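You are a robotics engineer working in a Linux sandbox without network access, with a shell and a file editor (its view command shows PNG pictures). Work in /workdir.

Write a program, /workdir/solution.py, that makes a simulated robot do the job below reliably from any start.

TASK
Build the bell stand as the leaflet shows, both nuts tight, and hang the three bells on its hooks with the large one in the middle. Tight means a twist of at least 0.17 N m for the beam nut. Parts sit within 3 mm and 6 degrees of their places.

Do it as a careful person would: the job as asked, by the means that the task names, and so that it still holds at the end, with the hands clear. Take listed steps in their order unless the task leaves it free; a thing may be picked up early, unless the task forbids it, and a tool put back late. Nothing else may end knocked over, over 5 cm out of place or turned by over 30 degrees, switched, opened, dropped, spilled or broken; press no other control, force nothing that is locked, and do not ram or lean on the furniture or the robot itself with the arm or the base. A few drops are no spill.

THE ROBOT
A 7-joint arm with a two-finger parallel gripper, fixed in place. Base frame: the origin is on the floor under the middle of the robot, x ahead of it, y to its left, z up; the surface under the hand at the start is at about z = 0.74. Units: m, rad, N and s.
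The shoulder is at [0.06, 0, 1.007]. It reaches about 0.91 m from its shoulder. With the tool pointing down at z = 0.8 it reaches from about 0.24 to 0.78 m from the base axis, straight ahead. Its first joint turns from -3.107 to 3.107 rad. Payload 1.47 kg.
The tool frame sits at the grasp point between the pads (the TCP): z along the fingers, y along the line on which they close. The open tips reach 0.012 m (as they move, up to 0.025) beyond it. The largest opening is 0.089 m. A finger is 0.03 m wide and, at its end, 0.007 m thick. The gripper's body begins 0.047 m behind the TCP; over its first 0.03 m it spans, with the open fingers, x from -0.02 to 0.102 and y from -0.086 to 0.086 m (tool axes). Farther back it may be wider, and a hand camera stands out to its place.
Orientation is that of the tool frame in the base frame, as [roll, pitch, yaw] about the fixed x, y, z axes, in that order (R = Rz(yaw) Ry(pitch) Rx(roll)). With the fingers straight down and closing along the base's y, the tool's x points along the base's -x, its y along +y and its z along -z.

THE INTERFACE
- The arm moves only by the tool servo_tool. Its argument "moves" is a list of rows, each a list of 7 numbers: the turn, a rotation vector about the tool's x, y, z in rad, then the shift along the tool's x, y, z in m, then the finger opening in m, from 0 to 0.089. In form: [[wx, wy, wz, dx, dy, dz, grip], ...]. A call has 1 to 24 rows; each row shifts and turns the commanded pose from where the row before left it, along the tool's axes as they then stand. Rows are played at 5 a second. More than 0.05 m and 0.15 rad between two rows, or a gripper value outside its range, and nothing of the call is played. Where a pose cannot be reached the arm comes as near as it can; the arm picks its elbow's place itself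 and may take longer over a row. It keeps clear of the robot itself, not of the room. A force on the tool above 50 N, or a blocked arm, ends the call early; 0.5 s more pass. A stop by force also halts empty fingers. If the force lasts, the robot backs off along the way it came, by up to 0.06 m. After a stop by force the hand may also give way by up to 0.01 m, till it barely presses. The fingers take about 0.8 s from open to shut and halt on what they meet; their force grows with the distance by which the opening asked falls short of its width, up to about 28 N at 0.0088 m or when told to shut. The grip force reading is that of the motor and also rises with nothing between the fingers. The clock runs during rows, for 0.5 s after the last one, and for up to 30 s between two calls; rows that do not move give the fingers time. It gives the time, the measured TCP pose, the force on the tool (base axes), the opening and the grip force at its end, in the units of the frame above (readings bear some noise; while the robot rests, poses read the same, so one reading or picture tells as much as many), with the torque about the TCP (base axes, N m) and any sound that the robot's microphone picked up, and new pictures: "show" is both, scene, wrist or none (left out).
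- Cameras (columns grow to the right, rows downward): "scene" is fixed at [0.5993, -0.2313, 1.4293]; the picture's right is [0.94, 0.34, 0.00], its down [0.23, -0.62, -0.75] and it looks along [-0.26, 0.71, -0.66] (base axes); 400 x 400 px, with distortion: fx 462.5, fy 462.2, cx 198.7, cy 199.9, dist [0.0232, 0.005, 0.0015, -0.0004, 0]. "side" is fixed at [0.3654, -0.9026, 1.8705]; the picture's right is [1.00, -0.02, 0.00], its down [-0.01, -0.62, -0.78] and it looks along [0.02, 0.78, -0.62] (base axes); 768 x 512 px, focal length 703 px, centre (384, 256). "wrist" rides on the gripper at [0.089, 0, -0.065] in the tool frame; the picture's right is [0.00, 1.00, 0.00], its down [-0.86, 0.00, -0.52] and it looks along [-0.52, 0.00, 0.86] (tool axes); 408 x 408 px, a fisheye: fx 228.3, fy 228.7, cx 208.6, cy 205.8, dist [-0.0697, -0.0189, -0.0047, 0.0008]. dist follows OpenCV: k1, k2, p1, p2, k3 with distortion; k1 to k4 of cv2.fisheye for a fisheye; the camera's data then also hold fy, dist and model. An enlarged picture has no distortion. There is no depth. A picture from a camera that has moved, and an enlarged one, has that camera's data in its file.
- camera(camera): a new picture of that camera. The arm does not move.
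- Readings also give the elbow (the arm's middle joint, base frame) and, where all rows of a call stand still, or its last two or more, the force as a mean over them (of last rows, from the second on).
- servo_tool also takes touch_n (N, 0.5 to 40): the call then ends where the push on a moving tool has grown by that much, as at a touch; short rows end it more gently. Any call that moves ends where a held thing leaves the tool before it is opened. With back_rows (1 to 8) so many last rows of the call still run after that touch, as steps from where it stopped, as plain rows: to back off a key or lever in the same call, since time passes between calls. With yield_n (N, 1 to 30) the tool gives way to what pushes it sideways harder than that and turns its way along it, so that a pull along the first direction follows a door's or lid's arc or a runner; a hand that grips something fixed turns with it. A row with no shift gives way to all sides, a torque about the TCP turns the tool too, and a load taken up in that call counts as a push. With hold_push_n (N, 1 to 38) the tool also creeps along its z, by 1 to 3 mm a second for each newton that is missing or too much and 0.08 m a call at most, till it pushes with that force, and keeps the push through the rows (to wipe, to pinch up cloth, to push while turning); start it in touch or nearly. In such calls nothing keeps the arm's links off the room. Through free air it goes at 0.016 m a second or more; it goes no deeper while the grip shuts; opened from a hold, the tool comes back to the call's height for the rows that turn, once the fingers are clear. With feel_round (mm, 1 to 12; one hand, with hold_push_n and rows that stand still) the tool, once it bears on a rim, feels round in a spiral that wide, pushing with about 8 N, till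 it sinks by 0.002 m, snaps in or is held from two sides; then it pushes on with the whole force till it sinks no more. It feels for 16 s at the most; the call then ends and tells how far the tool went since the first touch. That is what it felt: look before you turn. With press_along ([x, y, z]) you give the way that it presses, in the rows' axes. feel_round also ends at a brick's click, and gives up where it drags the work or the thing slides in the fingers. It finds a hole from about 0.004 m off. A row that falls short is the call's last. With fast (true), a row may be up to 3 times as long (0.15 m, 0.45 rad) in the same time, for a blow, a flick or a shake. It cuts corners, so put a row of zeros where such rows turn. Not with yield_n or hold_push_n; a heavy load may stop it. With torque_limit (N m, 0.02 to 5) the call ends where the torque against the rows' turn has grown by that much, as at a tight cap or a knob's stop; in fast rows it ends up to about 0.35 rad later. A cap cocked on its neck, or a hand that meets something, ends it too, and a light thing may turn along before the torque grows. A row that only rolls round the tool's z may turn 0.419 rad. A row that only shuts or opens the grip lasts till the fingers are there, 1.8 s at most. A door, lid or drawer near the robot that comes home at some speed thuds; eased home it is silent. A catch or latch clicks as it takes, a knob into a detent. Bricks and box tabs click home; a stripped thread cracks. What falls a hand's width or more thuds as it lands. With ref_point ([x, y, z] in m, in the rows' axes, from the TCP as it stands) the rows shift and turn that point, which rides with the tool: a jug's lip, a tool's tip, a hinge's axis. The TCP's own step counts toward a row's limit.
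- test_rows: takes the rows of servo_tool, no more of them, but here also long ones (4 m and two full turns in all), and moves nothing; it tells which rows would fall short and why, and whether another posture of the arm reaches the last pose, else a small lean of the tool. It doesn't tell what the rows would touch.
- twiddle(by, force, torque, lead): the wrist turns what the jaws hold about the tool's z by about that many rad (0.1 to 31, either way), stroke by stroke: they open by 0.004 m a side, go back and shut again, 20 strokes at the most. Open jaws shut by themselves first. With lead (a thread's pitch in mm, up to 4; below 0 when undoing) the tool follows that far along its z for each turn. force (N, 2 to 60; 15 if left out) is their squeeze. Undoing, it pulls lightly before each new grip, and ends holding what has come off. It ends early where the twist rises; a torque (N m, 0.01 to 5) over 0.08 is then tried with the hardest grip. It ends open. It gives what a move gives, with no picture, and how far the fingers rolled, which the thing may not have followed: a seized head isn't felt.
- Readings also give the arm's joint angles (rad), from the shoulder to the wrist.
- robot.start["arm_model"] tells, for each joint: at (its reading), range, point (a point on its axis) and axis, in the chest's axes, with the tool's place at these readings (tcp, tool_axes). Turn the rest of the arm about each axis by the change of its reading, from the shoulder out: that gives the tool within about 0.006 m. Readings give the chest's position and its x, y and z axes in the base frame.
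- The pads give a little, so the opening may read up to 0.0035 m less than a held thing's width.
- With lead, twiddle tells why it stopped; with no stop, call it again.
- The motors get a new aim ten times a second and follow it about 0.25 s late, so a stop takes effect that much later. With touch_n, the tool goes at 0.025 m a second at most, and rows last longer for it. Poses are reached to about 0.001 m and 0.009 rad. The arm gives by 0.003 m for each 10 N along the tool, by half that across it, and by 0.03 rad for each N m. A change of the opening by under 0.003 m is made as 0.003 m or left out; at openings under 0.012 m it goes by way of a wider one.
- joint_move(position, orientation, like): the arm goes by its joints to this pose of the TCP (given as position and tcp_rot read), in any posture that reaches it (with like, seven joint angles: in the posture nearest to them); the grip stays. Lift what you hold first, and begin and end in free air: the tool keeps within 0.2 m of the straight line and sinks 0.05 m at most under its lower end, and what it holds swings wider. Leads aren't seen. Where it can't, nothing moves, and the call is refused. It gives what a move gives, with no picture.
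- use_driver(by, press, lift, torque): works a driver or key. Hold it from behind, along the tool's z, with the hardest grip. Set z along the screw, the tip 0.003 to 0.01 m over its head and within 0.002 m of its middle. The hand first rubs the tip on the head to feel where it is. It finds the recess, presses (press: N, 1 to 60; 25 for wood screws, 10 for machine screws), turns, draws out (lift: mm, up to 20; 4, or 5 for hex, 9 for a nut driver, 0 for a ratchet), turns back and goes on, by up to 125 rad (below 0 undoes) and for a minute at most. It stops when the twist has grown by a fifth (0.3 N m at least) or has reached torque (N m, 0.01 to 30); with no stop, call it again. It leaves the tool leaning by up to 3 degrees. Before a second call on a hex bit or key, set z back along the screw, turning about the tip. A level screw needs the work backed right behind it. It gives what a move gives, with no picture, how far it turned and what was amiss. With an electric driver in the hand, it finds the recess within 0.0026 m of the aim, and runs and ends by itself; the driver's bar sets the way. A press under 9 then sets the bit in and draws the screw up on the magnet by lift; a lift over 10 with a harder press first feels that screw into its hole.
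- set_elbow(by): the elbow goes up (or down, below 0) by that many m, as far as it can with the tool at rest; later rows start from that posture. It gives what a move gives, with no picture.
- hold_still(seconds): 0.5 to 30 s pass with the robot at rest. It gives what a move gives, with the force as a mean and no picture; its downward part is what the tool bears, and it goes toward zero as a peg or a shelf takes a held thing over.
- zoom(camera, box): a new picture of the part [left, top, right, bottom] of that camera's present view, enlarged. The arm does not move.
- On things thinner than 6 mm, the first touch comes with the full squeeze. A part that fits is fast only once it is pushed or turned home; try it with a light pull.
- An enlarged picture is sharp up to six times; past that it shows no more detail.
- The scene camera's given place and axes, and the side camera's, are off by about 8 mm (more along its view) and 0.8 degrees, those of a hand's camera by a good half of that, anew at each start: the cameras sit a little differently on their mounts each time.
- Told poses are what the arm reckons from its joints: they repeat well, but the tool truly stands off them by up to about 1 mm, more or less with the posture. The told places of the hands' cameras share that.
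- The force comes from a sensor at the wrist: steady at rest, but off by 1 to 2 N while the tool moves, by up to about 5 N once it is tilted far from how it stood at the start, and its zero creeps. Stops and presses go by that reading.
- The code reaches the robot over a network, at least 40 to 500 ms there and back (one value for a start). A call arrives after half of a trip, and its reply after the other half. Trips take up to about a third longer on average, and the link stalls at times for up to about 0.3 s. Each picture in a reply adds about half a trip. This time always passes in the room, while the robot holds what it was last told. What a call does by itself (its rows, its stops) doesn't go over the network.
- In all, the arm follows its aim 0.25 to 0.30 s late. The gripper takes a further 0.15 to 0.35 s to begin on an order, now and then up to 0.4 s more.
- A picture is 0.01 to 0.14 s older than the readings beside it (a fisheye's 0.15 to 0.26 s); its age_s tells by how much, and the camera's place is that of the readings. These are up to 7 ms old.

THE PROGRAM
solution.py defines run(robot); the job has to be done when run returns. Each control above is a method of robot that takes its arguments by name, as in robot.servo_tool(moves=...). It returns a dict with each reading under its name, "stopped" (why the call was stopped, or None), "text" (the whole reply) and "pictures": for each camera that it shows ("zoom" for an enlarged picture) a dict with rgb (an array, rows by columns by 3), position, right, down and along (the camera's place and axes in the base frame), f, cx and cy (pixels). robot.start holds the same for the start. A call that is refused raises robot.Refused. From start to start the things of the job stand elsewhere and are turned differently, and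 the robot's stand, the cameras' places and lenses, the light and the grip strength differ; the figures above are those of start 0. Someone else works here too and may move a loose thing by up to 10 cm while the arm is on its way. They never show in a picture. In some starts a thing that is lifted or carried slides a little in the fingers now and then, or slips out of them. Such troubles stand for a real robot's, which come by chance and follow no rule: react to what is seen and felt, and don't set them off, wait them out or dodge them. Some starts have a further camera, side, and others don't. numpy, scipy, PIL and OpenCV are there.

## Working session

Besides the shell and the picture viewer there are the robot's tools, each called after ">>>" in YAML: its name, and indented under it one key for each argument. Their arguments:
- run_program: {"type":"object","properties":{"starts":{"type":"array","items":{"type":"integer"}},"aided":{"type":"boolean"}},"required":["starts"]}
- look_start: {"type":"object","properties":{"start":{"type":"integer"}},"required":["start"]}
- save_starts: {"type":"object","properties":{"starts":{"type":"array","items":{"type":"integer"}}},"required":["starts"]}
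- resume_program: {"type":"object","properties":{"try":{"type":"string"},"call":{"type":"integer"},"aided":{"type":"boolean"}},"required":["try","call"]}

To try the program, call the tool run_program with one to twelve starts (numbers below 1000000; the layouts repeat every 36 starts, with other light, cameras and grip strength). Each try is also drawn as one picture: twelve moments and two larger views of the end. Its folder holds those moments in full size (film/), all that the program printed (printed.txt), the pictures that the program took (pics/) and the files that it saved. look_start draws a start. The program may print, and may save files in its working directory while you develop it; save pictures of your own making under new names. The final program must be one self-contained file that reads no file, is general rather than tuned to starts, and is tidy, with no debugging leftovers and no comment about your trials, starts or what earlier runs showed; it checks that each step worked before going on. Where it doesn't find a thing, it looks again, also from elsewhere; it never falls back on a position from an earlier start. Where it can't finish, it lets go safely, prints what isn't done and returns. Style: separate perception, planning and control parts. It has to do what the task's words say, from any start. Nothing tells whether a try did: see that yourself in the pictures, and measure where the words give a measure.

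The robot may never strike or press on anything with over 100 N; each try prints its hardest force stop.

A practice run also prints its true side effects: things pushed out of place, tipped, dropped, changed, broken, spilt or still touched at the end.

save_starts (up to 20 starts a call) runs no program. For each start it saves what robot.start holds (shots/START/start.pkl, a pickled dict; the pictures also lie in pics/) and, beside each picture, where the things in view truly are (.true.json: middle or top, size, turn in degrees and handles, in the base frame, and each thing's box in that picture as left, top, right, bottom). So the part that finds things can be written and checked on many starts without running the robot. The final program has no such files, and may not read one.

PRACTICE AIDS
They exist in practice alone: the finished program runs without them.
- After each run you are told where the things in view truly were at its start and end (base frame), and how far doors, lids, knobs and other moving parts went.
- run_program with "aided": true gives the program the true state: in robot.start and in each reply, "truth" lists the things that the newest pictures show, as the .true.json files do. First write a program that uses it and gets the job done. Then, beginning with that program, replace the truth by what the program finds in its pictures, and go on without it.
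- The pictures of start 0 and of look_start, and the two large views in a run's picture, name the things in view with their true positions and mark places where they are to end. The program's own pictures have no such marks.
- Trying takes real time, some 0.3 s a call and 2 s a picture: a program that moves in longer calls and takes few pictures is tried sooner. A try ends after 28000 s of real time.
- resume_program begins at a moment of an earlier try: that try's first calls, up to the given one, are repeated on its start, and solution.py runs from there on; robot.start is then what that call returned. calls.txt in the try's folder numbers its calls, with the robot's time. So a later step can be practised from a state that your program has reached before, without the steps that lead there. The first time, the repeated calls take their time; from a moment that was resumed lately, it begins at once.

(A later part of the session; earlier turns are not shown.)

```bash
cd /workdir && cat src/50_control.py
```

```text
# ======================================================================================
# Control
# ======================================================================================

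class Hand:
    """Moves the tool and the fingers, and keeps their latest readings."""

    def __init__(self, robot, arm):
        self.robot, self.arm, self.reading = robot, arm, robot.start
        self.order, self.opening = self.told_pose, OPEN  # what the arm and the fingers were last told
        self.settled = True

    @property
    def told_pose(self):
        return frame(Rotation.from_euler("xyz", self.reading["tcp_rot"]).as_matrix(),
                     self.reading["position"])

    @property
    def pose(self):
        return self.arm.amend(self.told_pose, self.joints)

    @property
    def aim(self):
        """The pose at which the arm is trying to hold the tool."""
        return self.arm.amend(self.order, self.joints)

    @property
    def joints(self):
        return np.array(self.reading["joint angles"])

    @property
    def width(self):
        return self.reading["gripper_width"]

    @property
    def empty(self):
        return self.opening > 0 or self.width < 1.5 * MM

    def call(self, control, **arguments):
        """Run one of the robot's controls. Returns whether it went to its end."""
        try:
            self.reading = getattr(self.robot, control)(**arguments)
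        except self.robot.Refused as refusal:
            raise NoWay(f"{control} was refused: {refusal}") from None
        self.settled = control == "hold_still"
        if self.reading["stopped"] or "hold_push_n" in arguments or control == "twiddle":
            self.order = self.told_pose
        return not self.reading["stopped"]

    def settle(self):
        if not self.settled:
            self.call("hold_still", seconds=0.5)

    def line(self, stops, pace=0.02, **guard):
        """Go straight from stop to stop, by pace a row. Returns whether nothing ended that early."""
        stops = [self.arm.amend(stop, self.joints, -1) for stop in stops]
        poses = list(straight_way([self.order, *stops], pace, min(6 * pace, 0.14)))
        steps = [inverse(a) @ b for a, b in zip(poses, poses[1:])]
        rows = [[*Rotation.from_matrix(step[:3, :3]).as_rotvec().tolist(), *step[:3, 3].tolist(),
                 self.opening] for step in steps]
        for first in range(0, len(rows), 24):
            self.order = poses[min(first + 24, len(rows))]
            if not self.call("servo_tool", moves=rows[first:first + 24], **guard):
                return False
        return True

    def go(self, stops, pace=0.02):
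        """Go straight from stop to stop through free air."""
        if not self.line(stops, pace):
            raise Trouble(f"the arm stopped: {self.reading['stopped']}")

    def feel(self, stops, force=4.0):
        """Go slowly through some stops. Returns whether that was done with no touch."""
        return self.line(stops, 5 * MM, touch_n=force)

    def feel_round(self, reach):
        """Press what is held down lightly, and circle till its hole has found the rod."""
        self.call("servo_tool", moves=[[0, 0, 0, 0, 0, 0, self.opening]] * 3, hold_push_n=8.0,
                  feel_round=reach / MM, press_along=(-self.pose[2, :3]).tolist())

    def trim(self, tool, points):
        """Take out what the arm misses a pose by sideways, as it shows at some points of the tool."""
        for _ in range(2):
            self.settle()
            misses = apply(tool, points) - apply(self.pose, points)
            if np.linalg.norm(misses[:, :2], axis=1).max() < 0.6 * MM:
                break
            self.go([blend(self.aim, tool @ inverse(self.pose) @ self.aim, 0.7)])

    def swing(self, tool, joints):
        """Go by the joints to a pose, in the given posture."""
        tool = self.arm.amend(tool, joints, -1)
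        orientation = Rotation.from_matrix(tool[:3, :3]).as_euler("xyz")
        if not self.call("joint_move", position=tool[:3, 3].tolist(),
                         orientation=orientation.tolist(), like=joints.tolist()):
            raise Trouble(f"the arm stopped: {self.reading['stopped']}")
        self.order = tool

    def fingers(self, opening):
        if opening != self.opening:
            self.opening = float(opening)
            self.call("servo_tool", moves=[[0, 0, 0, 0, 0, 0, self.opening]] * 3)

    def screw(self, angle, torque, pitch=0.0):
        """Turn what is between the fingers, stroke by stroke, up to an angle or a torque.

        With a pitch the hand follows the thread; without one it grips as hard as it can.
        Returns whether the torque was reached.
        """
        manner = {"lead": pitch / MM} if pitch else {"force": 60.0}
        while angle > 0.2:
            free = self.call("twiddle", by=float(min(angle, 30)), torque=torque, **manner)
            self.opening = self.width
            if not free and ("twist" in self.reading["stopped"] or "too hard" in self.reading["stopped"]):
                return True
            if not free:
                raise Trouble(f"the turning stopped: {self.reading['stopped']}")
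            angle -= max(self.reading["fingers rolled"], 1.0)
        return False
```

View /workdir/runs/048_start134/film.png

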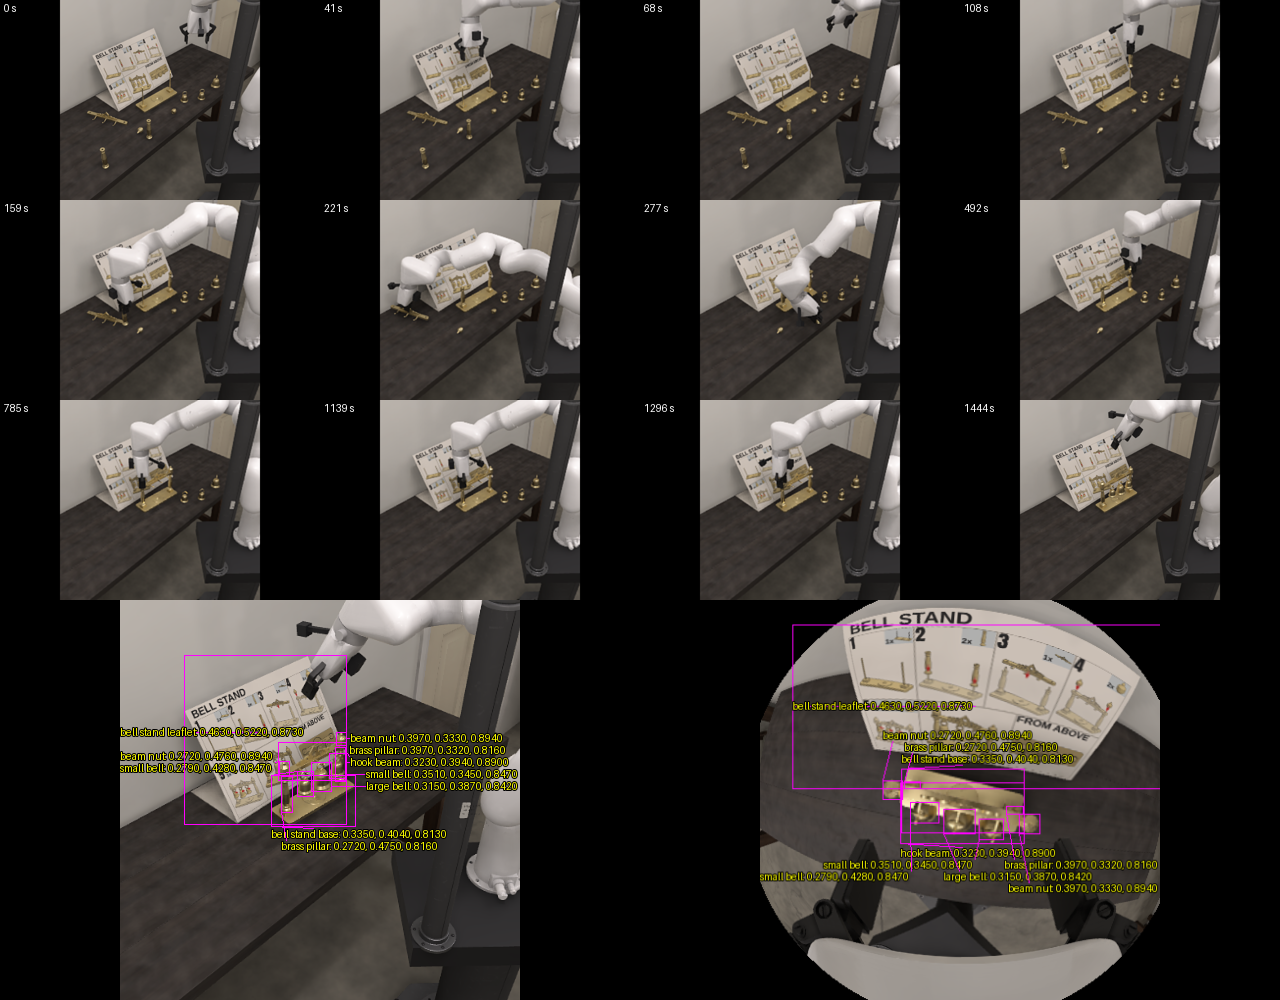

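```bash
cd /workdir && for s in 134 135 136 137 138 139 140 141 142 143; do echo -n "$s: "; grep twiddle runs/048_start$s/calls.txt | awk '{printf "%s ", $1}'; echo; done; sed -n 1,148p src/90_dev.py; python3 tools/build.py dev
```

```text
134: 228 229 230 232 233 299 300 301 303 304 306 307 309 310 312 313 315 316 327 329 330 332 333 
135: 210 211 212 214 215 298 299 300 302 303 
136: 231 232 233 235 236 325 326 327 329 330 
137: 203 204 205 207 208 382 383 384 386 387 
138: 218 219 220 222 223 289 290 291 293 294 
139: 235 236 237 239 240 313 314 315 317 318 320 321 
140: 225 226 227 229 230 338 339 340 342 343 
141: 225 226 227 229 230 361 362 363 365 366 
142: 216 217 218 220 221 339 340 341 343 344 
143: 212 213 214 216 217 219 220 331 332 333 335 336 338 339 


# ---------------------------------------------------------------- development only
import os, pickle, time, traceback, glob
np.set_printoptions(suppress=True, linewidth=200, precision=4)
class DEV: fits=[]; calls=0; truth={}; job=None; n=0; log=None; clock=0; pics=0
def dlog(*a):
    DEV.log.write(f'[{DEV.calls} {DEV.clock:.0f}s] '+' '.join(str(x) for x in a)+'\n'); DEV.log.flush()
class Spy:
    def __init__(s, robot): s.r=robot; s.start=robot.start; s.Refused=robot.Refused
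    def __getattr__(s, name):
        def f(**k):
            DEV.calls+=1
            try: r=getattr(s.r,name)(**k)
            except s.r.Refused as e: dlog('REFUSED',name,e); raise
            for t in r.get('truth') or []: DEV.truth.setdefault(t['name'],[]); 
            if r.get('truth'): DEV.last=r['truth']
            if 'position' in r:
                DEV.clock=r['clock']
                extra=[l for l in r['text'].split('\n') if l.split(':')[0] not in ('clock','position','tcp_rot','contact_force','torque','gripper_width','grasp_force','joint angles','elbow','chest position','chest axes','mean force',"joints allow a turn about the tool's z of",'truth')]
                if name!='hold_still' or extra or DEV.job.scene.held:
                    dlog(' ',name,len(k.get('moves',[])) or '',{a:b for a,b in k.items() if a not in ('moves','position','orientation','like')} or '',r['position'],'F',r.get('mean force',r['contact_force']),'T',r['torque'],'w',r['gripper_width'],r['grasp_force'],'q',np.round(r['joint angles'],2).tolist() if name=='joint_move' or abs(r['joint angles'][2])>.3 else '',' | '.join(extra)[:400])
            else: DEV.pics+=1; DEV.pic=list(r['pictures'].values())[0] if r.get('pictures') else None
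            return r
        return f
NAMES={'bell stand base':'base','hook beam':'beam','brass pillar':'pillar','beam nut':'nut'}
def versus(kind,pose):
    c=apply(pose,SHAPES[kind].centre-(kind=='base')*.006*Z); ts=[t for t in getattr(DEV,'last',[]) if NAMES.get(t['name'],t['name'])==kind]
    me=f"{c.round(4).tolist()} yaw {np.degrees(azimuth(pose[:3,0] if pose[2,2]>.7 else pose[:3,2])):.1f} tilt {np.degrees(np.arccos(min(1,pose[2,2]))):.1f}"
    if not ts: return me
    t=min(ts,key=lambda t:np.linalg.norm(t['centre']-c)); return me+f" ERR {((c-t['centre'])*1e3).round(1).tolist()} true yaw {t['yaw']} tilt {t['tilt']}"
def dsave(tag,view,parts,matches=()):
    im=view.image[...,2::-1].clip(0,255).astype(np.uint8).copy()
    for p in parts:
        for u in outline(view,p.shape,p.pose)[1]: im[min(int(u[1]+.5),im.shape[0]-1),min(int(u[0]+.5),im.shape[1]-1)]=(255,160,0) if matches else (0,255,0)
    for m in matches:
        for u,o,w in zip(m.pixels-m.offsets[:,None]*m.normals,m.offsets/np.maximum(m.tolerance,1e-6),m.weights):
            im[int(u[1]+.5),int(u[0]+.5)]=(0,255,0) if abs(o)<1 and w>.08 else (0,0,255)
    cv2.putText(im,f'{DEV.calls} {tag}',(3,14),0,.5,(0,255,255)); cv2.imwrite(f'dbg/{DEV.calls:04d}_{tag.replace(" ","")}.jpg',im,[1,93])
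def state(job):
    sc=job.scene
    return dict(parts=[(p.kind,p.pose,tuple(p.seat) if p.seat else None) for p in sc.parts],tight=[p.tight for p in sc.parts],move=job.move and (tuple(job.move.grasp),job.move.goal,job.move.seat and tuple(job.move.seat)),way_out=job.way_out,last_seen=dict(sc.last_seen),examined=[p.examined for p in sc.parts],held=sc.parts.index(sc.held) if sc.held in sc.parts else None,grip=sc.grip,table=sc.table,leaflet=sc.leaflet,wall=sc.wall,ground=None if sc.ground is None else sc.ground.__dict__,error=job.eyes.camera.error.copy(),tint=job.eyes.camera.tint,aim=job.hand.order,offsets=job.arm.offsets.copy(),opening=job.hand.opening,calls=DEV.calls,position=job.hand.reading['position'],clock=DEV.clock,joints=job.hand.joints,width=job.hand.width)
def restore(scene,camera,s):
    scene.parts=[Part(k,p) for k,p,_ in s['parts']]
    for p,x in zip(scene.parts,s['parts']): p.seat=Seat(*x[2]) if x[2] else None
    for p,t in zip(scene.parts,s.get('tight',[])): p.tight=t
    for p,t in zip(scene.parts,s.get('examined',[])): p.examined=t
    scene.held=None if s['held'] is None else scene.parts[s['held']]
    scene.grip,scene.table,scene.leaflet,scene.wall=s['grip'],s['table'],s['leaflet'],s['wall']
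    if s['ground']: scene.ground=Solid.__new__(Solid); scene.ground.__dict__.update(s['ground'])
    camera.error,camera.tint=s['error'],s['tint']; camera.arm.offsets=s.get('offsets',np.zeros(7))
def patch(owner,name):
    def deco(f):
        g=globals()[name] if owner is None else getattr(owner,name)
        h=lambda *a,**k:f(g,*a,**k)
        if owner is None: globals()[name]=h
        else: setattr(owner,name,h)
    return deco
def install():
    @patch(Eyes,'view')
    def _(g,self,*a,**k):
        v=g(self,*a,**k); DEV.view=v
        if v is not None: pickle.dump((DEV.pic,v.opening,state(DEV.job),getattr(DEV,'last',None)),open(f'dbg/{DEV.calls:04d}.pkl','wb'))
        return v
    @patch(None,'fit_pose')
    def _(g,sc,shape,prior,search):
        DEV.fit=g(sc,shape,prior,search); DEV.fits.append(DEV.fit); return DEV.fit
    @patch(None,'identify')
    def _(g,sc,point,kinds,*a):
        p=g(sc,point,kinds,*a); dsave('id '+(p.kind if p else 'none'),sc.view,[p] if p else [])
        dlog('identify',point.round(3),p and (p.kind,versus(p.kind,p.pose),np.round(support([match_edges(sc,p.shape,p.pose,3)]),2))); return p
    @patch(Eyes,'fit')
    def _(g,self,part,*a,**k):
        was=part.pose; DEV.fits=[]; r=g(self,part,*a,**k)
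        if DEV.view is not None:
            pose,m=next((f for f in DEV.fits if f[0] is r),DEV.fits[0]); dsave('fit '+part.kind+(' BAD' if r is None else ''),DEV.view,[Part(part.kind,pose,part.shape)],m)
            if part is self.scene.held: was=DEV.view.tool@self.scene.grip; d=DEV.view.tool[:3,:3].T
            else: d=np.eye(3)
            dlog('fit',part.kind,'held' if part is self.scene.held else '','BAD' if r is None else '',np.round(support(m),2),[round(float(support(f[1])[0]),2) for f in DEV.fits] if len(DEV.fits)>1 else '','moved',(d@(pose[:3,3]-was[:3,3])*1e3).round(1),np.degrees(d@turn_between(was,pose)).round(1),versus(part.kind,pose))
        return r
    @patch(Eyes,'scan')
    def _(g,self,*a,**k):
        was=list(self.scene.parts); views=[]; ov=self.view
        self.view=lambda *a,**k:(views.append(ov(*a,**k)),views[-1])[1]
        t=time.process_time(); r=g(self,*a,**k); del self.view
        dsave('scan',views[0],self.scene.parts); dlog('scan gone',[(p.kind,p.centre.round(3)) for p in was if p not in self.scene.parts],'missing',self.scene.missing(),f'{time.process_time()-t:.1f}s'); return r
    @patch(Eyes,'calibrate')
    def _(g,self,views):
        r=g(self,views); b=self.scene.first('base')
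        for k,v in enumerate(views): dsave(f'cal{k}',v,[b],[match_edges(Scenery(v,self.scene,[]),b.shape,b.pose,3)])
        dlog('calibrated',r,(self.camera.error*1e3).round(1),(self.camera.arm.offsets[1:6]*1e3).round(1),round(self.scene.table,4),versus('base',b.pose),[np.round(support([match_edges(Scenery(v,self.scene,[]),b.shape,b.pose,3)])[0],2).item() for v in views]); return r
    @patch(Planner,'next_move')
    def _(g,self,*a):
        t=time.process_time(); r=g(self,*a)
        if r is None: dlog('PLAN none',self.standard.leeway,f'{time.process_time()-t:.1f}s'); return r
        part,m=r; lean=lambda t:round(np.degrees(np.arctan2(t[2,0],-t[2,2])))
        dlog('PLAN',part.kind,part.centre.round(3),'drag' if m.grasp.drag else '',round(m.grasp.width*1e3),'lean',lean(part.pose@inverse(m.grasp.grip)),'->',m.seat.name if m.seat else m.goal[:3,3].round(3),'lean',lean(m.goal@inverse(m.grasp.grip)),f'cost {m.cost:.1f} {time.process_time()-t:.1f}s'); return part,m
    @patch(Job,'step')
    def _(g,self):
        seats=self.scene.open_seats(); pickle.dump(state(self),open(f'dbg/state_{DEV.calls:04d}.pkl','wb')); dlog('STEP','held' if self.scene.held else '',[s.name for s in seats])
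        if STOP and seats and seats[0].kind==STOP: raise SystemExit
        return g(self)
    @patch(Planner,'onward')
    def _(g,self,*a):
        t=time.process_time(); m=g(self,*a); dlog('ONWARD',m.seat.name if m.seat else m.goal[:3,3].round(3),f'cost {m.cost:.1f} {time.process_time()-t:.1f}s'); return m
    @patch(Planner,'low_way')
    def _(g,self,a,*k):
        t=time.process_time(); r=g(self,a,*k); sc=self.scene
        dlog('LOW',r and [round((Part(sc.held.kind,x@sc.grip).points[:,2].min()-sc.table)*100) for x in r],f'{time.process_time()-t:.1f}s'); return r
    @patch(Eyes,'examine')
    def _(g,self,views,part,place,radius):
        t=time.process_time(); r=g(self,views,part,place,radius); b=self.scene.first('base').pose
        for k,v in enumerate(views[:2]):
            if v: dsave(f'ex{k} {part.kind}',v,[part] if r else [])
        dlog('EXAMINE',part.kind,radius,len(views),round(r,2),r and versus(part.kind,part.pose),'rel',(apply(inverse(b),part.centre)*1e3).round(),f'{time.process_time()-t:.1f}s')
        if radius<.1 or r<.55: print(f'[{DEV.calls}] ex',part.kind,round(r,2),(apply(inverse(b),part.centre)*1e3).round().astype(int).tolist(),round(part.tip/DEG))
        return r
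    @patch(Planner,'nudge')
    def _(g,self,part):
        t=time.process_time(); r=g(self,part); dlog('NUDGE',r and (r.tool[:3,3].round(3),r.way.round(3),r.pressing),f'{time.process_time()-t:.1f}s'); print('nudge',r and ((r.way*1e3).round().tolist(),r.pressing)); return r
    @patch(Job,'persist')
    def _(g,self,action,most):
        def act():
            try: return action()
            except Trouble: raise
            except Exception: dlog('BUG',traceback.format_exc()); print(traceback.format_exc()[-500:]); raise SystemExit
        return g(self,act,most)
    @patch(Job,'short_of_goal')
    def _(g,self):
        r=g(self); dlog('short',round(r*1e3,1)); return r
    @patch(Trouble,'__init__')
    def _(g,self,*a): dlog('raise',*a); g(self,*a)
import builtins
def print(*a): builtins.print(*((f'[{DEV.calls}]',a[0][9:70].replace('the arm stopped: ','')) if a[0].startswith('Setback') else a))
def run(robot):
    global MOST_SETBACKS; MOST_SETBACKS=8
    os.makedirs('dbg',exist_ok=True); DEV.log=open('log.txt','w'); install(); spy=Spy(robot)
    if RESUME:
        now=robot.start; spy.start=pickle.load(open(f'/workdir/runs/{RESUME[0]}/dbg/start.pkl','rb')); DEV.calls=RESUME[1]
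    pickle.dump(spy.start,open('dbg/start.pkl','wb')); job=DEV.job=Job(spy)
    if RESUME:
        s=pickle.load(open(f'/workdir/runs/{RESUME[0]}/dbg/state_{RESUME[1]:04d}.pkl','rb')); restore(job.scene,job.eyes.camera,s)
        job.hand.reading=robot.hold_still(seconds=0.5); DEV.calls+=1; job.hand.order,job.hand.opening=(s['aim'],s['opening']) if np.linalg.norm(np.subtract(s['position'],job.hand.reading['position']))<.005 else (job.hand.told_pose,job.hand.width); job.way_out=s.get('way_out',[]); job.scene.last_seen=s['last_seen'] if isinstance(s['last_seen'],dict) else {}
        if m:=s.get('move'): job.move=Move(Grasp(*m[0]),m[1],m[2] and Seat(*m[2]),0)
    try: (EXPERIMENT or Job.run)(job)
    except SystemExit: pass
    except Exception: print(traceback.format_exc()[-700:])
    pickle.dump(state(job),open(f'dbg/state_{DEV.calls:04d}.pkl','wb')); dlog('END',f'cpu {time.process_time():.0f}s pics {DEV.pics}')
2874 lines
```

>>> run_program:
  starts: [134]
  aided: true

```text
start 134: the program ran to its end; ended at 997 s after 396 calls; force stops 0; side effects: none; picture: runs/049_start134/film.png
truly, at the start (base frame, m): bell stand base middle [0.335, 0.404, 0.813], turned 132.0 degrees; hook beam middle [0.182, 0.657, 0.762], turned -113.0 degrees; brass pillar middle [0.068, 0.443, 0.792], turned 78.0 degrees; brass pillar middle [-0.087, 0.619, 0.792], turned 82.0 degrees; small bell middle [0.347, 0.167, 0.77], turned -93.0 degrees; large bell middle [0.458, 0.07, 0.775], turned 165.0 degrees; small bell middle [0.328, 0.26, 0.77], turned -87.0 degrees; beam nut middle [0.233, 0.32, 0.752], turned -28.0 degrees; beam nut middle [0.097, 0.488, 0.752], turned 144.0 degrees; bell stand leaflet middle [0.463, 0.522, 0.873], turned -44.0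 degrees
truly, at the end (base frame, m): bell stand base middle [0.335, 0.404, 0.813], turned 131.0 degrees; hook beam middle [0.323, 0.393, 0.89], turned -48.0 degrees; brass pillar middle [0.397, 0.332, 0.816], turned 75.0 degrees; brass pillar middle [0.272, 0.475, 0.816], turned -86.0 degrees; small bell middle [0.351, 0.345, 0.847], turned -48.0 degrees; large bell middle [0.315, 0.386, 0.842], turned 132.0 degrees; small bell middle [0.278, 0.427, 0.847], turned -48.0 degrees; beam nut middle [0.272, 0.475, 0.894], turned -169.0 degrees; beam nut middle [0.398, 0.333, 0.894], turned -32.0 degrees; bell stand leaflet middle [0.463, 0.522, 0.873], turned -44.0 degrees
The stand is built and the bells hang.
```

```bash
cd /workdir && cp tmp/solution_048.py solution.py; grep -E "twiddle" runs/049_start134/log.txt | cut -c1-420
```

```text
[222 399s]   twiddle  {'by': 30.0, 'torque': 0.08, 'lead': 1.0} [0.3982, 0.3334, 0.9103] F [-0.41, -0.32, -0.43] T [0.04, -0.09, 0.0] w 0.0381 0.1 q  fingers rolled: 18.675 | strokes: 7
[223 461s]   twiddle  {'by': 28.044316757076484, 'torque': 0.08, 'lead': 1.0} [0.3982, 0.3329, 0.9075] F [-0.64, -0.28, -0.67] T [0.04, -0.09, -0.02] w 0.0381 0.0 q  fingers rolled: 15.708 | strokes: 6
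[224 485s]   twiddle  {'by': 12.336316757076483, 'torque': 0.08, 'lead': 1.0} [0.3981, 0.3329, 0.9073] F [-0.56, -0.36, -0.89] T [0.06, -0.1, -0.01] w 0.0381 0.0 q [0.43, 0.09, 0.35, 2.12, -0.03, 0.94, 0.42] fingers rolled: 1.501 | strokes: 3 | stopped: the twist at the wrist rose to the torque asked for
[226 536s]   twiddle  {'by': 10.0, 'torque': 0.35, 'force': 60.0} [0.3977, 0.3334, 0.9077] F [-0.16, -0.66, -0.82] T [0.0, -0.07, -0.01] w 0.0381 0.2 q [0.44, 0.1, 0.34, 2.11, -0.02, 0.95, 1.0] fingers rolled: 10.001 | strokes: 5
[227 550s]   twiddle  {'by': 0.8, 'torque': 0.21, 'force': 60.0} [0.3975, 0.333, 0.9077] F [-0.56, -0.11, -0.9] T [0.03, -0.1, -0.02] w 0.0383 0.1 q [0.45, 0.09, 0.33, 2.12, -0.02, 0.95, 1.2] fingers rolled: 0.017 | strokes: 2 | stopped: the twist at the wrist rose to the torque asked for
[293 710s]   twiddle  {'by': 30.0, 'torque': 0.08, 'lead': 1.0} [0.2718, 0.4752, 0.9109] F [-0.65, -0.56, -0.58] T [0.06, -0.06, -0.01] w 0.0381 0.2 q  fingers rolled: 17.802 | strokes: 7
[294 771s]   twiddle  {'by': 25.370031251653543, 'torque': 0.08, 'lead': 1.0} [0.2723, 0.4748, 0.909] F [-0.66, -0.67, -0.4] T [0.07, -0.11, -0.01] w 0.0381 0.1 q  fingers rolled: 15.708 | strokes: 6
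[295 796s]   twiddle  {'by': 9.662031251653543, 'torque': 0.08, 'lead': 1.0} [0.2715, 0.4755, 0.909] F [-0.73, -0.59, -0.21] T [0.13, -0.1, -0.01] w 0.0383 0.2 q [0.8, 0.24, 0.37, 1.93, -0.09, 0.99, 1.36] fingers rolled: 2.339 | strokes: 3 | stopped: the twist at the wrist rose to the torque asked for
[297 845s]   twiddle  {'by': 10.0, 'torque': 0.35, 'force': 60.0} [0.2702, 0.4761, 0.9087] F [-0.38, -0.12, -0.57] T [0.09, -0.04, -0.01] w 0.0383 0.2 q [0.85, 0.23, 0.33, 1.94, -0.09, 0.98, 1.93] fingers rolled: 10.001 | strokes: 4
[298 861s]   twiddle  {'by': 0.8, 'torque': 0.21, 'force': 60.0} [0.271, 0.4766, 0.9088] F [-0.5, -0.64, -0.57] T [0.13, -0.07, -0.01] w 0.0383 0.1 q  fingers rolled: 0.349 | strokes: 2 | stopped: the twist at the wrist rose to the torque asked for
```

>>> run_program:
  starts: [144,145,146,147,148,149,150,151,152,153,154,155]
  aided: false

```text
start 144: the program ran to its end; ended at 1479 s after 575 calls; force stops 0; side effects: none; picture: runs/050_start144/film.png
truly, at the start (base frame, m): bell stand base middle [0.398, 0.352, 0.813], turned -105.0 degrees; hook beam middle [0.194, 0.705, 0.762], turned 8.0 degrees; brass pillar middle [0.264, 0.543, 0.792], turned 26.0 degrees; brass pillar middle [0.346, 0.488, 0.792], turned 158.0 degrees; small bell middle [0.522, 0.185, 0.77], turned 5.0 degrees; large bell middle [0.611, 0.21, 0.775], turned 66.0 degrees; small bell middle [0.633, 0.291, 0.77], turned -118.0 degrees; beam nut middle [0.268, 0.428, 0.752], turned 4.0 degrees; beam nut middle [0.111, 0.555, 0.752], turned -142.0 degrees
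truly, at the end (base frame, m): bell stand base middle [0.398, 0.352, 0.813], turned -106.0 degrees; hook beam middle [0.413, 0.348, 0.89], turned 74.0 degrees; brass pillar middle [0.424, 0.443, 0.816], turned -94.0 degrees; brass pillar middle [0.372, 0.26, 0.816], turned 159.0 degrees; small bell middle [0.408, 0.292, 0.847], turned 75.0 degrees; large bell middle [0.424, 0.346, 0.842], turned -105.0 degrees; small bell middle [0.437, 0.399, 0.847], turned -105.0 degrees; beam nut middle [0.423, 0.443, 0.894], turned -81.0 degrees; beam nut middle [0.372, 0.26, 0.894], turned 173.0 degrees; bell stand leaflet middle [0.528, 0.567, 0.873], turned -46.0 degrees
Setback: the arm stopped: stopped in row 2: the held thing left the tool; the commanded pose is now the measured one.
Setback: the arm stopped: stopped in row 2: the held thing left the tool; the commanded pose is now the measured one.
The stand is built and the bells hang.

start 145: the program ran to its end; ended at 1154 s after 449 calls; force stops 0; side effects: none; picture: runs/050_start145/film.png
truly, at the start (base frame, m): bell stand base middle [0.445, 0.173, 0.813], turned 86.0 degrees; hook beam middle [0.619, 0.503, 0.762], turned 163.0 degrees; brass pillar middle [0.692, 0.377, 0.792], turned -6.0 degrees; brass pillar middle [0.42, 0.557, 0.792], turned 134.0 degrees; small bell middle [0.374, -0.013, 0.77], turned -167.0 degrees; large bell middle [0.59, -0.251, 0.775], turned -84.0 degrees; small bell middle [0.458, -0.081, 0.77], turned 26.0 degrees; beam nut middle [0.36, 0.174, 0.752], turned 141.0 degrees; beam nut middle [0.373, 0.459, 0.752], turned -168.0 degrees; bell stand leaflet middle [0.649, 0.108, 0.873], turned -91.0 degrees
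truly, at the end (base frame, m): bell stand base middle [0.445, 0.173, 0.813], turned 86.0 degrees; hook beam middle [0.429, 0.174, 0.89], turned -94.0 degrees; brass pillar middle [0.452, 0.268, 0.816], turned 20.0 degrees; brass pillar middle [0.438, 0.078, 0.816], turned -61.0 degrees; small bell middle [0.414, 0.12, 0.847], turned 86.0 degrees; large bell middle [0.418, 0.174, 0.842], turned -94.0 degrees; small bell middle [0.421, 0.229, 0.847], turned 86.0 degrees; beam nut middle [0.438, 0.078, 0.894], turned 84.0 degrees; beam nut middle [0.452, 0.268, 0.894], turned -37.0 degrees; bell stand leaflet middle [0.649, 0.108, 0.873], turned -91.0 degrees
Setback: the arm stopped: stopped in row 12: the held thing left the tool; the commanded pose is now the measured one.
The stand is built and the bells hang.

start 146: the program ran to its end; ended at 1259 s after 495 calls; force stops 0; side effects: none; picture: runs/050_start146/film.png
truly, at the start (base frame, m): bell stand base middle [0.318, 0.467, 0.813], turned -28.0 degrees; hook beam middle [0.132, 0.769, 0.762], turned 63.0 degrees; brass pillar middle [0.082, 0.521, 0.792], turned -12.0 degrees; brass pillar middle [0.004, 0.588, 0.792], turned 53.0 degrees; small bell middle [0.218, 0.386, 0.77], turned 135.0 degrees; large bell middle [0.482, 0.308, 0.775], turned 67.0 degrees; small bell middle [0.3, 0.33, 0.77], turned 32.0 degrees; beam nut middle [0.141, 0.447, 0.752], turned -167.0 degrees; beam nut middle [0.134, 0.634, 0.752], turned -42.0 degrees; bell stand leaflet middle [0.505, 0.547, 0.873], turned -44.0 degrees
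truly, at the end (base frame, m): bell stand base middle [0.318, 0.467, 0.813], turned -28.0 degrees; hook beam middle [0.311, 0.452, 0.89], turned -28.0 degrees; brass pillar middle [0.234, 0.51, 0.816], turned 92.0 degrees; brass pillar middle [0.402, 0.423, 0.816], turned 141.0 degrees; small bell middle [0.355, 0.418, 0.847], turned 152.0 degrees; large bell middle [0.306, 0.444, 0.842], turned 153.0 degrees; small bell middle [0.257, 0.469, 0.847], turned -28.0 degrees; beam nut middle [0.234, 0.51, 0.894], turned 32.0 degrees; beam nut middle [0.402, 0.423, 0.894], turned 148.0 degrees; bell stand leaflet middle [0.505, 0.547, 0.873], turned -44.0 degrees
Setback: the arm stopped: stopped in row 4: the held thing left the tool; the commanded pose is now the measured one.
Setback: the fingers missed the beam.
The stand is built and the bells hang.

start 147: the program ran to its end; ended at 1164 s after 482 calls; force stops 0; side effects: none; picture: runs/050_start147/film.png
truly, at the start (base frame, m): bell stand base middle [0.239, 0.325, 0.813], turned 164.0 degrees; hook beam middle [0.217, 0.635, 0.762], turned -140.0 degrees; brass pillar middle [0.281, 0.459, 0.792], turned 28.0 degrees; brass pillar middle [0.092, 0.497, 0.792], turned -43.0 degrees; small bell middle [0.389, 0.157, 0.77], turned 142.0 degrees; large bell middle [0.406, 0.366, 0.775], turned -82.0 degrees; small bell middle [0.622, 0.145, 0.77], turned -93.0 degrees; beam nut middle [-0.004, 0.548, 0.752], turned -10.0 degrees; beam nut middle [0.047, 0.644, 0.752], turned -177.0 degrees
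truly, at the end (base frame, m): bell stand base middle [0.239, 0.325, 0.813], turned 164.0 degrees; hook beam middle [0.243, 0.341, 0.89], turned 164.0 degrees; brass pillar middle [0.33, 0.298, 0.816], turned -78.0 degrees; brass pillar middle [0.148, 0.351, 0.816], turned -74.0 degrees; small bell middle [0.193, 0.368, 0.847], turned 164.0 degrees; large bell middle [0.246, 0.352, 0.842], turned -16.0 degrees; small bell middle [0.299, 0.338, 0.847], turned -16.0 degrees; beam nut middle [0.148, 0.351, 0.894], turned 11.0 degrees; beam nut middle [0.33, 0.298, 0.894], turned 70.0 degrees; bell stand leaflet middle [0.483, 0.498, 0.873], turned -45.0 degrees
truly, parts that move: light switch rocker turns from -7 (shut) to 7 (open) degrees: 7 at the start, 7 to 7 on the way, 7 at the end
The stand is built and the bells hang.

start 148: the program ran to its end; ended at 1150 s after 484 calls; force stops 0; side effects: none; picture: runs/050_start148/film.png
truly, at the start (base frame, m): bell stand base middle [0.507, 0.203, 0.813], turned -86.0 degrees; hook beam middle [0.486, 0.569, 0.762], turned 84.0 degrees; brass pillar middle [0.364, 0.405, 0.792], turned 93.0 degrees; brass pillar middle [0.588, 0.512, 0.792], turned 91.0 degrees; small bell middle [0.387, 0.307, 0.77], turned -58.0 degrees; large bell middle [0.507, -0.046, 0.775], turned -18.0 degrees; small bell middle [0.389, 0.151, 0.77], turned -158.0 degrees; beam nut middle [0.386, 0.665, 0.752], turned -131.0 degrees; beam nut middle [0.497, 0.391, 0.752], turned -30.0 degrees; bell stand leaflet middle [0.695, 0.185, 0.873], turned -89.0 degrees
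truly, at the end (base frame, m): bell stand base middle [0.507, 0.203, 0.813], turned -86.0 degrees; hook beam middle [0.491, 0.201, 0.89], turned -86.0 degrees; brass pillar middle [0.513, 0.108, 0.816], turned 67.0 degrees; brass pillar middle [0.5, 0.298, 0.816], turned 155.0 degrees; small bell middle [0.477, 0.255, 0.847], turned -86.0 degrees; large bell middle [0.481, 0.2, 0.842], turned 94.0 degrees; small bell middle [0.485, 0.145, 0.847], turned 94.0 degrees; beam nut middle [0.513, 0.108, 0.894], turned -105.0 degrees; beam nut middle [0.5, 0.297, 0.894], turned 142.0 degrees; bell stand leaflet middle [0.695, 0.185, 0.873], turned -89.0 degrees
Setback: the fingers missed the small bell.
Setback: the large bell has left the hand.
The stand is built and the bells hang.

start 149: the program ran to its end; ended at 1198 s after 431 calls; force stops 0; side effects: none; picture: runs/050_start149/film.png
truly, at the start (base frame, m): bell stand base middle [0.345, 0.527, 0.813], turned -40.0 degrees; hook beam middle [0.115, 0.759, 0.762], turned 87.0 degrees; brass pillar middle [0.178, 0.605, 0.792], turned 170.0 degrees; brass pillar middle [0.213, 0.659, 0.792], turned 132.0 degrees; small bell middle [0.423, 0.241, 0.77], turned 32.0 degrees; large bell middle [0.508, 0.351, 0.775], turned -56.0 degrees; small bell middle [0.326, 0.357, 0.77], turned 140.0 degrees; beam nut middle [0.287, 0.417, 0.752], turned 114.0 degrees; beam nut middle [0.026, 0.652, 0.752], turned -112.0 degrees
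truly, at the end (base frame, m): bell stand base middle [0.344, 0.527, 0.813], turned -40.0 degrees; hook beam middle [0.334, 0.515, 0.89], turned -40.0 degrees; brass pillar middle [0.417, 0.466, 0.816], turned 124.0 degrees; brass pillar middle [0.272, 0.588, 0.816], turned -178.0 degrees; small bell middle [0.285, 0.543, 0.847], turned 140.0 degrees; large bell middle [0.327, 0.508, 0.842], turned -40.0 degrees; small bell middle [0.369, 0.472, 0.847], turned 140.0 degrees; beam nut middle [0.271, 0.588, 0.894], turned -100.0 degrees; beam nut middle [0.417, 0.466, 0.894], turned 135.0 degrees; bell stand leaflet middle [0.554, 0.568, 0.873], turned -45.0 degrees
The stand is built and the bells hang.

start 150: the program ran to its end; ended at 1160 s after 388 calls; force stops 0; side effects: none; picture: runs/050_start150/film.png
truly, at the start (base frame, m): bell stand base middle [0.33, 0.466, 0.813], turned -38.0 degrees; hook beam middle [0.034, 0.668, 0.762], turned -11.0 degrees; brass pillar middle [0.238, 0.604, 0.792], turned 78.0 degrees; brass pillar middle [0.179, 0.449, 0.792], turned 149.0 degrees; small bell middle [0.253, 0.359, 0.77], turned 130.0 degrees; large bell middle [0.476, 0.303, 0.775], turned 88.0 degrees; small bell middle [0.427, 0.226, 0.77], turned 127.0 degrees; beam nut middle [0.079, 0.499, 0.752], turned -89.0 degrees; beam nut middle [0.189, 0.707, 0.752], turned -91.0 degrees; bell stand leaflet middle [0.495, 0.548, 0.873], turned -45.0 degrees
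truly, at the end (base frame, m): bell stand base middle [0.33, 0.466, 0.813], turned -38.0 degrees; hook beam middle [0.319, 0.453, 0.89], turned -39.0 degrees; brass pillar middle [0.255, 0.524, 0.816], turned 84.0 degrees; brass pillar middle [0.405, 0.407, 0.816], turned -129.0 degrees; small bell middle [0.27, 0.48, 0.847], turned 141.0 degrees; large bell middle [0.313, 0.445, 0.842], turned 142.0 degrees; small bell middle [0.356, 0.411, 0.847], turned 142.0 degrees; beam nut middle [0.404, 0.407, 0.894], turned -133.0 degrees; beam nut middle [0.255, 0.525, 0.894], turned -44.0 degrees; bell stand leaflet middle [0.495, 0.548, 0.873], turned -45.0 degrees
The stand is built and the bells hang.

start 151: the program ran to its end; ended at 1442 s after 575 calls; force stops 0; side effects: none; picture: runs/050_start151/film.png
truly, at the start (base frame, m): bell stand base middle [0.479, 0.321, 0.813], turned 84.0 degrees; hook beam middle [0.659, 0.458, 0.762], turned -110.0 degrees; brass pillar middle [0.346, 0.461, 0.792], turned -157.0 degrees; brass pillar middle [0.345, 0.272, 0.792], turned -76.0 degrees; small bell middle [0.484, -0.057, 0.77], turned -126.0 degrees; large bell middle [0.403, -0.116, 0.775], turned 35.0 degrees; small bell middle [0.448, 0.026, 0.77], turned -126.0 degrees; beam nut middle [0.345, 0.393, 0.752], turned 11.0 degrees; beam nut middle [0.44, 0.541, 0.752], turned -155.0 degrees; bell stand leaflet middle [0.667, 0.104, 0.873], turned -91.0 degrees
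truly, at the end (base frame, m): bell stand base middle [0.479, 0.321, 0.813], turned 84.0 degrees; hook beam middle [0.463, 0.322, 0.89], turned -96.0 degrees; brass pillar middle [0.489, 0.416, 0.816], turned -163.0 degrees; brass pillar middle [0.469, 0.227, 0.816], turned 139.0 degrees; small bell middle [0.447, 0.268, 0.847], turned 85.0 degrees; large bell middle [0.453, 0.323, 0.842], turned -96.0 degrees; small bell middle [0.458, 0.378, 0.847], turned 84.0 degrees; beam nut middle [0.489, 0.415, 0.894], turned -20.0 degrees; beam nut middle [0.469, 0.227, 0.894], turned -68.0 degrees; bell stand leaflet middle [0.667, 0.104, 0.873], turned -91.0 degrees
Setback: the arm stopped: stopped in row 10: the held thing left the tool; the commanded pose is now the measured one.
Setback: the arm stopped: stopped in row 6: the held thing left the tool; the commanded pose is now the measured one.
Setback: the arm stopped: stopped in row 4: the held thing left the tool; the commanded pose is now the measured one.
The stand is built and the bells hang.

start 152: the program ran to its end; ended at 1147 s after 393 calls; force stops 0; side effects: none; picture: runs/050_start152/film.png
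truly, at the start (base frame, m): bell stand base middle [0.482, 0.473, 0.813], turned -38.0 degrees; hook beam middle [0.128, 0.64, 0.762], turned -42.0 degrees; brass pillar middle [0.363, 0.663, 0.792], turned -154.0 degrees; brass pillar middle [0.151, 0.795, 0.792], turned -44.0 degrees; small bell middle [0.49, 0.32, 0.77], turned -54.0 degrees; large bell middle [0.544, 0.258, 0.775], turned 66.0 degrees; small bell middle [0.497, 0.184, 0.77], turned -106.0 degrees; beam nut middle [0.411, 0.417, 0.752], turned -165.0 degrees; beam nut middle [0.243, 0.536, 0.752], turned -158.0 degrees; bell stand leaflet middle [0.632, 0.568, 0.873], turned -44.0 degrees
truly, at the end (base frame, m): bell stand base middle [0.482, 0.473, 0.813], turned -38.0 degrees; hook beam middle [0.472, 0.461, 0.89], turned -38.0 degrees; brass pillar middle [0.407, 0.531, 0.816], turned -161.0 degrees; brass pillar middle [0.557, 0.415, 0.816], turned -36.0 degrees; small bell middle [0.422, 0.486, 0.847], turned -38.0 degrees; large bell middle [0.466, 0.452, 0.842], turned 142.0 degrees; small bell middle [0.51, 0.419, 0.847], turned -38.0 degrees; beam nut middle [0.407, 0.531, 0.894], turned -101.0 degrees; beam nut middle [0.557, 0.415, 0.894], turned 81.0 degrees; bell stand leaflet middle [0.632, 0.568, 0.873], turned -44.0 degrees
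The stand is built and the bells hang.

start 153: the program ran to its end; ended at 1055 s after 404 calls; force stops 0; side effects: none; picture: runs/050_start153/film.png
truly, at the start (base frame, m): bell stand base middle [0.434, 0.06, 0.813], turned 39.0 degrees; hook beam middle [0.628, 0.447, 0.762], turned 143.0 degrees; brass pillar middle [0.38, 0.425, 0.792], turned 66.0 degrees; brass pillar middle [0.507, 0.304, 0.792], turned -38.0 degrees; small bell middle [0.493, -0.176, 0.77], turned -38.0 degrees; large bell middle [0.512, -0.102, 0.775], turned -5.0 degrees; small bell middle [0.369, -0.22, 0.77], turned 32.0 degrees; beam nut middle [0.388, 0.336, 0.752], turned 28.0 degrees; beam nut middle [0.493, 0.237, 0.752], turned -21.0 degrees; bell stand leaflet middle [0.683, 0.034, 0.873], turned -89.0 degrees
truly, at the end (base frame, m): bell stand base middle [0.434, 0.06, 0.813], turned 38.0 degrees; hook beam middle [0.444, 0.047, 0.89], turned 38.0 degrees; brass pillar middle [0.359, 0.002, 0.816], turned 15.0 degrees; brass pillar middle [0.508, 0.119, 0.816], turned 74.0 degrees; small bell middle [0.406, 0.006, 0.847], turned 38.0 degrees; large bell middle [0.449, 0.04, 0.842], turned 39.0 degrees; small bell middle [0.492, 0.075, 0.847], turned 39.0 degrees; beam nut middle [0.508, 0.119, 0.894], turned 96.0 degrees; beam nut middle [0.359, 0.001, 0.894], turned -180.0 degrees; bell stand leaflet middle [0.683, 0.034, 0.873], turned -89.0 degrees
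The stand is built and the bells hang.

start 154: the program ran to its end; ended at 1029 s after 429 calls; force stops 0; side effects: none; picture: runs/050_start154/film.png
truly, at the start (base frame, m): bell stand base middle [0.399, 0.16, 0.813], turned -6.0 degrees; hook beam middle [0.633, 0.382, 0.762], turned 116.0 degrees; brass pillar middle [0.49, 0.331, 0.792], turned -170.0 degrees; brass pillar middle [0.404, 0.359, 0.792], turned -40.0 degrees; small bell middle [0.421, 0.011, 0.77], turned -132.0 degrees; large bell middle [0.349, -0.29, 0.775], turned -162.0 degrees; small bell middle [0.5, 0.003, 0.77], turned 35.0 degrees; beam nut middle [0.289, -0.097, 0.752], turned -158.0 degrees; beam nut middle [0.497, 0.392, 0.752], turned 91.0 degrees
truly, at the end (base frame, m): bell stand base middle [0.399, 0.16, 0.813], turned -6.0 degrees; hook beam middle [0.401, 0.177, 0.89], turned 174.0 degrees; brass pillar middle [0.493, 0.15, 0.816], turned 34.0 degrees; brass pillar middle [0.304, 0.17, 0.816], turned -61.0 degrees; small bell middle [0.348, 0.193, 0.847], turned -6.0 degrees; large bell middle [0.403, 0.187, 0.842], turned -6.0 degrees; small bell middle [0.457, 0.181, 0.847], turned -6.0 degrees; beam nut middle [0.304, 0.17, 0.894], turned 141.0 degrees; beam nut middle [0.493, 0.15, 0.894], turned -71.0 degrees; bell stand leaflet middle [0.646, 0.001, 0.873], turned -89.0 degrees
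truly, parts that move: light switch rocker turns from -7 (shut) to 7 (open) degrees: 7 at the start, 7 to 7 on the way, 7 at the end
The stand is built and the bells hang.

start 155: the program ran to its end; ended at 654 s after 282 calls; force stops 0; side effects: none; picture: runs/050_start155/film.png
truly, at the start (base frame, m): bell stand base middle [0.367, 0.467, 0.813], turned -133.0 degrees; hook beam middle [0.209, 0.79, 0.762], turned -34.0 degrees; brass pillar middle [0.138, 0.694, 0.792], turned -172.0 degrees; brass pillar middle [0.334, 0.598, 0.792], turned 140.0 degrees; small bell middle [0.505, 0.24, 0.77], turned -151.0 degrees; large bell middle [0.575, 0.322, 0.775], turned 95.0 degrees; small bell middle [0.419, 0.348, 0.77], turned 33.0 degrees; beam nut middle [0.257, 0.626, 0.752], turned 4.0 degrees; beam nut middle [0.326, 0.794, 0.752], turned -26.0 degrees
truly, at the end (base frame, m): bell stand base middle [0.367, 0.467, 0.813], turned -133.0 degrees; hook beam middle [0.355, 0.477, 0.89], turned -133.0 degrees; brass pillar middle [0.431, 0.536, 0.816], turned 161.0 degrees; brass pillar middle [0.302, 0.397, 0.816], turned 128.0 degrees; small bell middle [0.505, 0.24, 0.77], turned -151.0 degrees; large bell middle [0.575, 0.322, 0.775], turned 95.0 degrees; small bell middle [0.419, 0.348, 0.77], turned 33.0 degrees; beam nut middle [0.302, 0.397, 0.894], turned -105.0 degrees; beam nut middle [0.396, 0.845, 0.752], turned 112.0 degrees; bell stand leaflet middle [0.57, 0.628, 0.873], turned -45.0 degrees
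Setback: the fingers missed the nut.
Setback: no way was found to move the nut.
Setback: no way was found to move the nut.
Setback: no way was found to move the nut.
Not done: the second nut, the large bell, the first small bell, the second small bell.
```

```bash
cd /workdir; ls runs/050_start155/pics | tail -80 | tr '\n' ' '; tail -85 runs/050_start155/calls.txt | tr '\n' ';'; ls runs/050_start155/film
```

```text
140_wrist.json 140_wrist.png 141_zoom.json 141_zoom.png 152_zoom.json 152_zoom.png 158_wrist.json 158_wrist.png 159_zoom.json 159_zoom.png 166_zoom.json 166_zoom.png 177_wrist.json 177_wrist.png 178_zoom.json 178_zoom.png 179_zoom.json 179_zoom.png 188_zoom.json 188_zoom.png 194_wrist.json 194_wrist.png 195_zoom.json 195_zoom.png 201_zoom.json 201_zoom.png 207_wrist.json 207_wrist.png 208_zoom.json 208_zoom.png 214_zoom.json 214_zoom.png 219_wrist.json 219_wrist.png 220_zoom.json 220_zoom.png 221_zoom.json 221_zoom.png 227_zoom.json 227_zoom.png 235_wrist.json 235_wrist.png 236_zoom.json 236_zoom.png 237_zoom.json 237_zoom.png 252_zoom.json 252_zoom.png 256_zoom.json 256_zoom.png 273_zoom.json 273_zoom.png 279_wrist.json 279_wrist.png 280_zoom.json 280_zoom.png 289_wrist.json 289_wrist.png 290_zoom.json 290_zoom.png 295_zoom.json 295_zoom.png 299_wrist.json 299_wrist.png 302_wrist.json 302_wrist.png 305_wrist.json 305_wrist.png 306_zoom.json 306_zoom.png 311_zoom.json 311_zoom.png 315_wrist.json 315_wrist.png 318_wrist.json 318_wrist.png 321_wrist.json 321_wrist.png 322_zoom.json 322_zoom.png 198 288.2 s servo_tool;199 291.4 s servo_tool;200 293.3 s servo_tool;201 294.6 s servo_tool;202 295.7 s hold_still;203 295.8 s camera;204 296.0 s zoom;205 296.3 s zoom;206 298.0 s servo_tool;207 299.1 s hold_still;208 300.0 s servo_tool;209 301.1 s hold_still;210 301.9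 s servo_tool;211 303.0 s hold_still;212 304.2 s servo_tool;213 305.3 s hold_still;214 308.5 s servo_tool;215 310.5 s servo_tool;216 312.1 s servo_tool;217 315.7 s servo_tool;218 316.8 s hold_still;219 316.9 s zoom;220 318.5 s joint_move;221 319.6 s hold_still;222 319.7 s zoom;223 321.2 s joint_move;224 322.2 s servo_tool;225 324.9 s servo_tool;226 385.8 s twiddle;227 447.4 s twiddle;228 481.6 s twiddle;229 482.4 s servo_tool;230 530.4 s twiddle;231 545.8 s twiddle;232 547.0 s servo_tool;233 550.6 s servo_tool;234 551.8 s hold_still;235 551.9 s zoom;236 555.1 s joint_move;237 556.7 s joint_move;238 558.3 s servo_tool;239 559.4 s hold_still;240 559.5 s camera;241 559.7 s zoom;242 561.7 s servo_tool;243 564.3 s servo_tool;244 566.3 s servo_tool;245 567.4 s hold_still;246 571.0 s servo_tool;247 572.4 s joint_move;248 574.5 s servo_tool;249 575.6 s hold_still;250 575.7 s camera;251 575.9 s zoom;252 595.7 s joint_move;253 597.5 s servo_tool;254 598.6 s hold_still;255 598.7 s zoom;256 600.5 s joint_move;257 602.8 s joint_move;258 603.9 s hold_still;259 604.0 s camera;260 606.3 s joint_move;261 607.4 s hold_still;262 607.5 s camera;263 609.2 s joint_move;264 610.3 s hold_still;265 610.4 s camera;266 610.7 s zoom;267 628.5 s joint_move;268 630.0 s joint_move;269 631.1 s hold_still;270 631.2 s zoom;271 633.7 s joint_move;272 636.1 s joint_move;273 637.2 s hold_still;274 637.3 s camera;275 639.6 s joint_move;276 640.7 s hold_still;277 640.8 s camera;278 642.4 s joint_move;279 643.5 s hold_still;280 643.6 s camera;281 643.9 s zoom;282 654.4 s joint_move;00_0s.png
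01_25s.png
02_55s.png
03_75s.png
04_101s.png
05_134s.png
06_173s.png
07_216s.png
08_271s.png
09_318s.png
10_530s.png
11_654s.png
```

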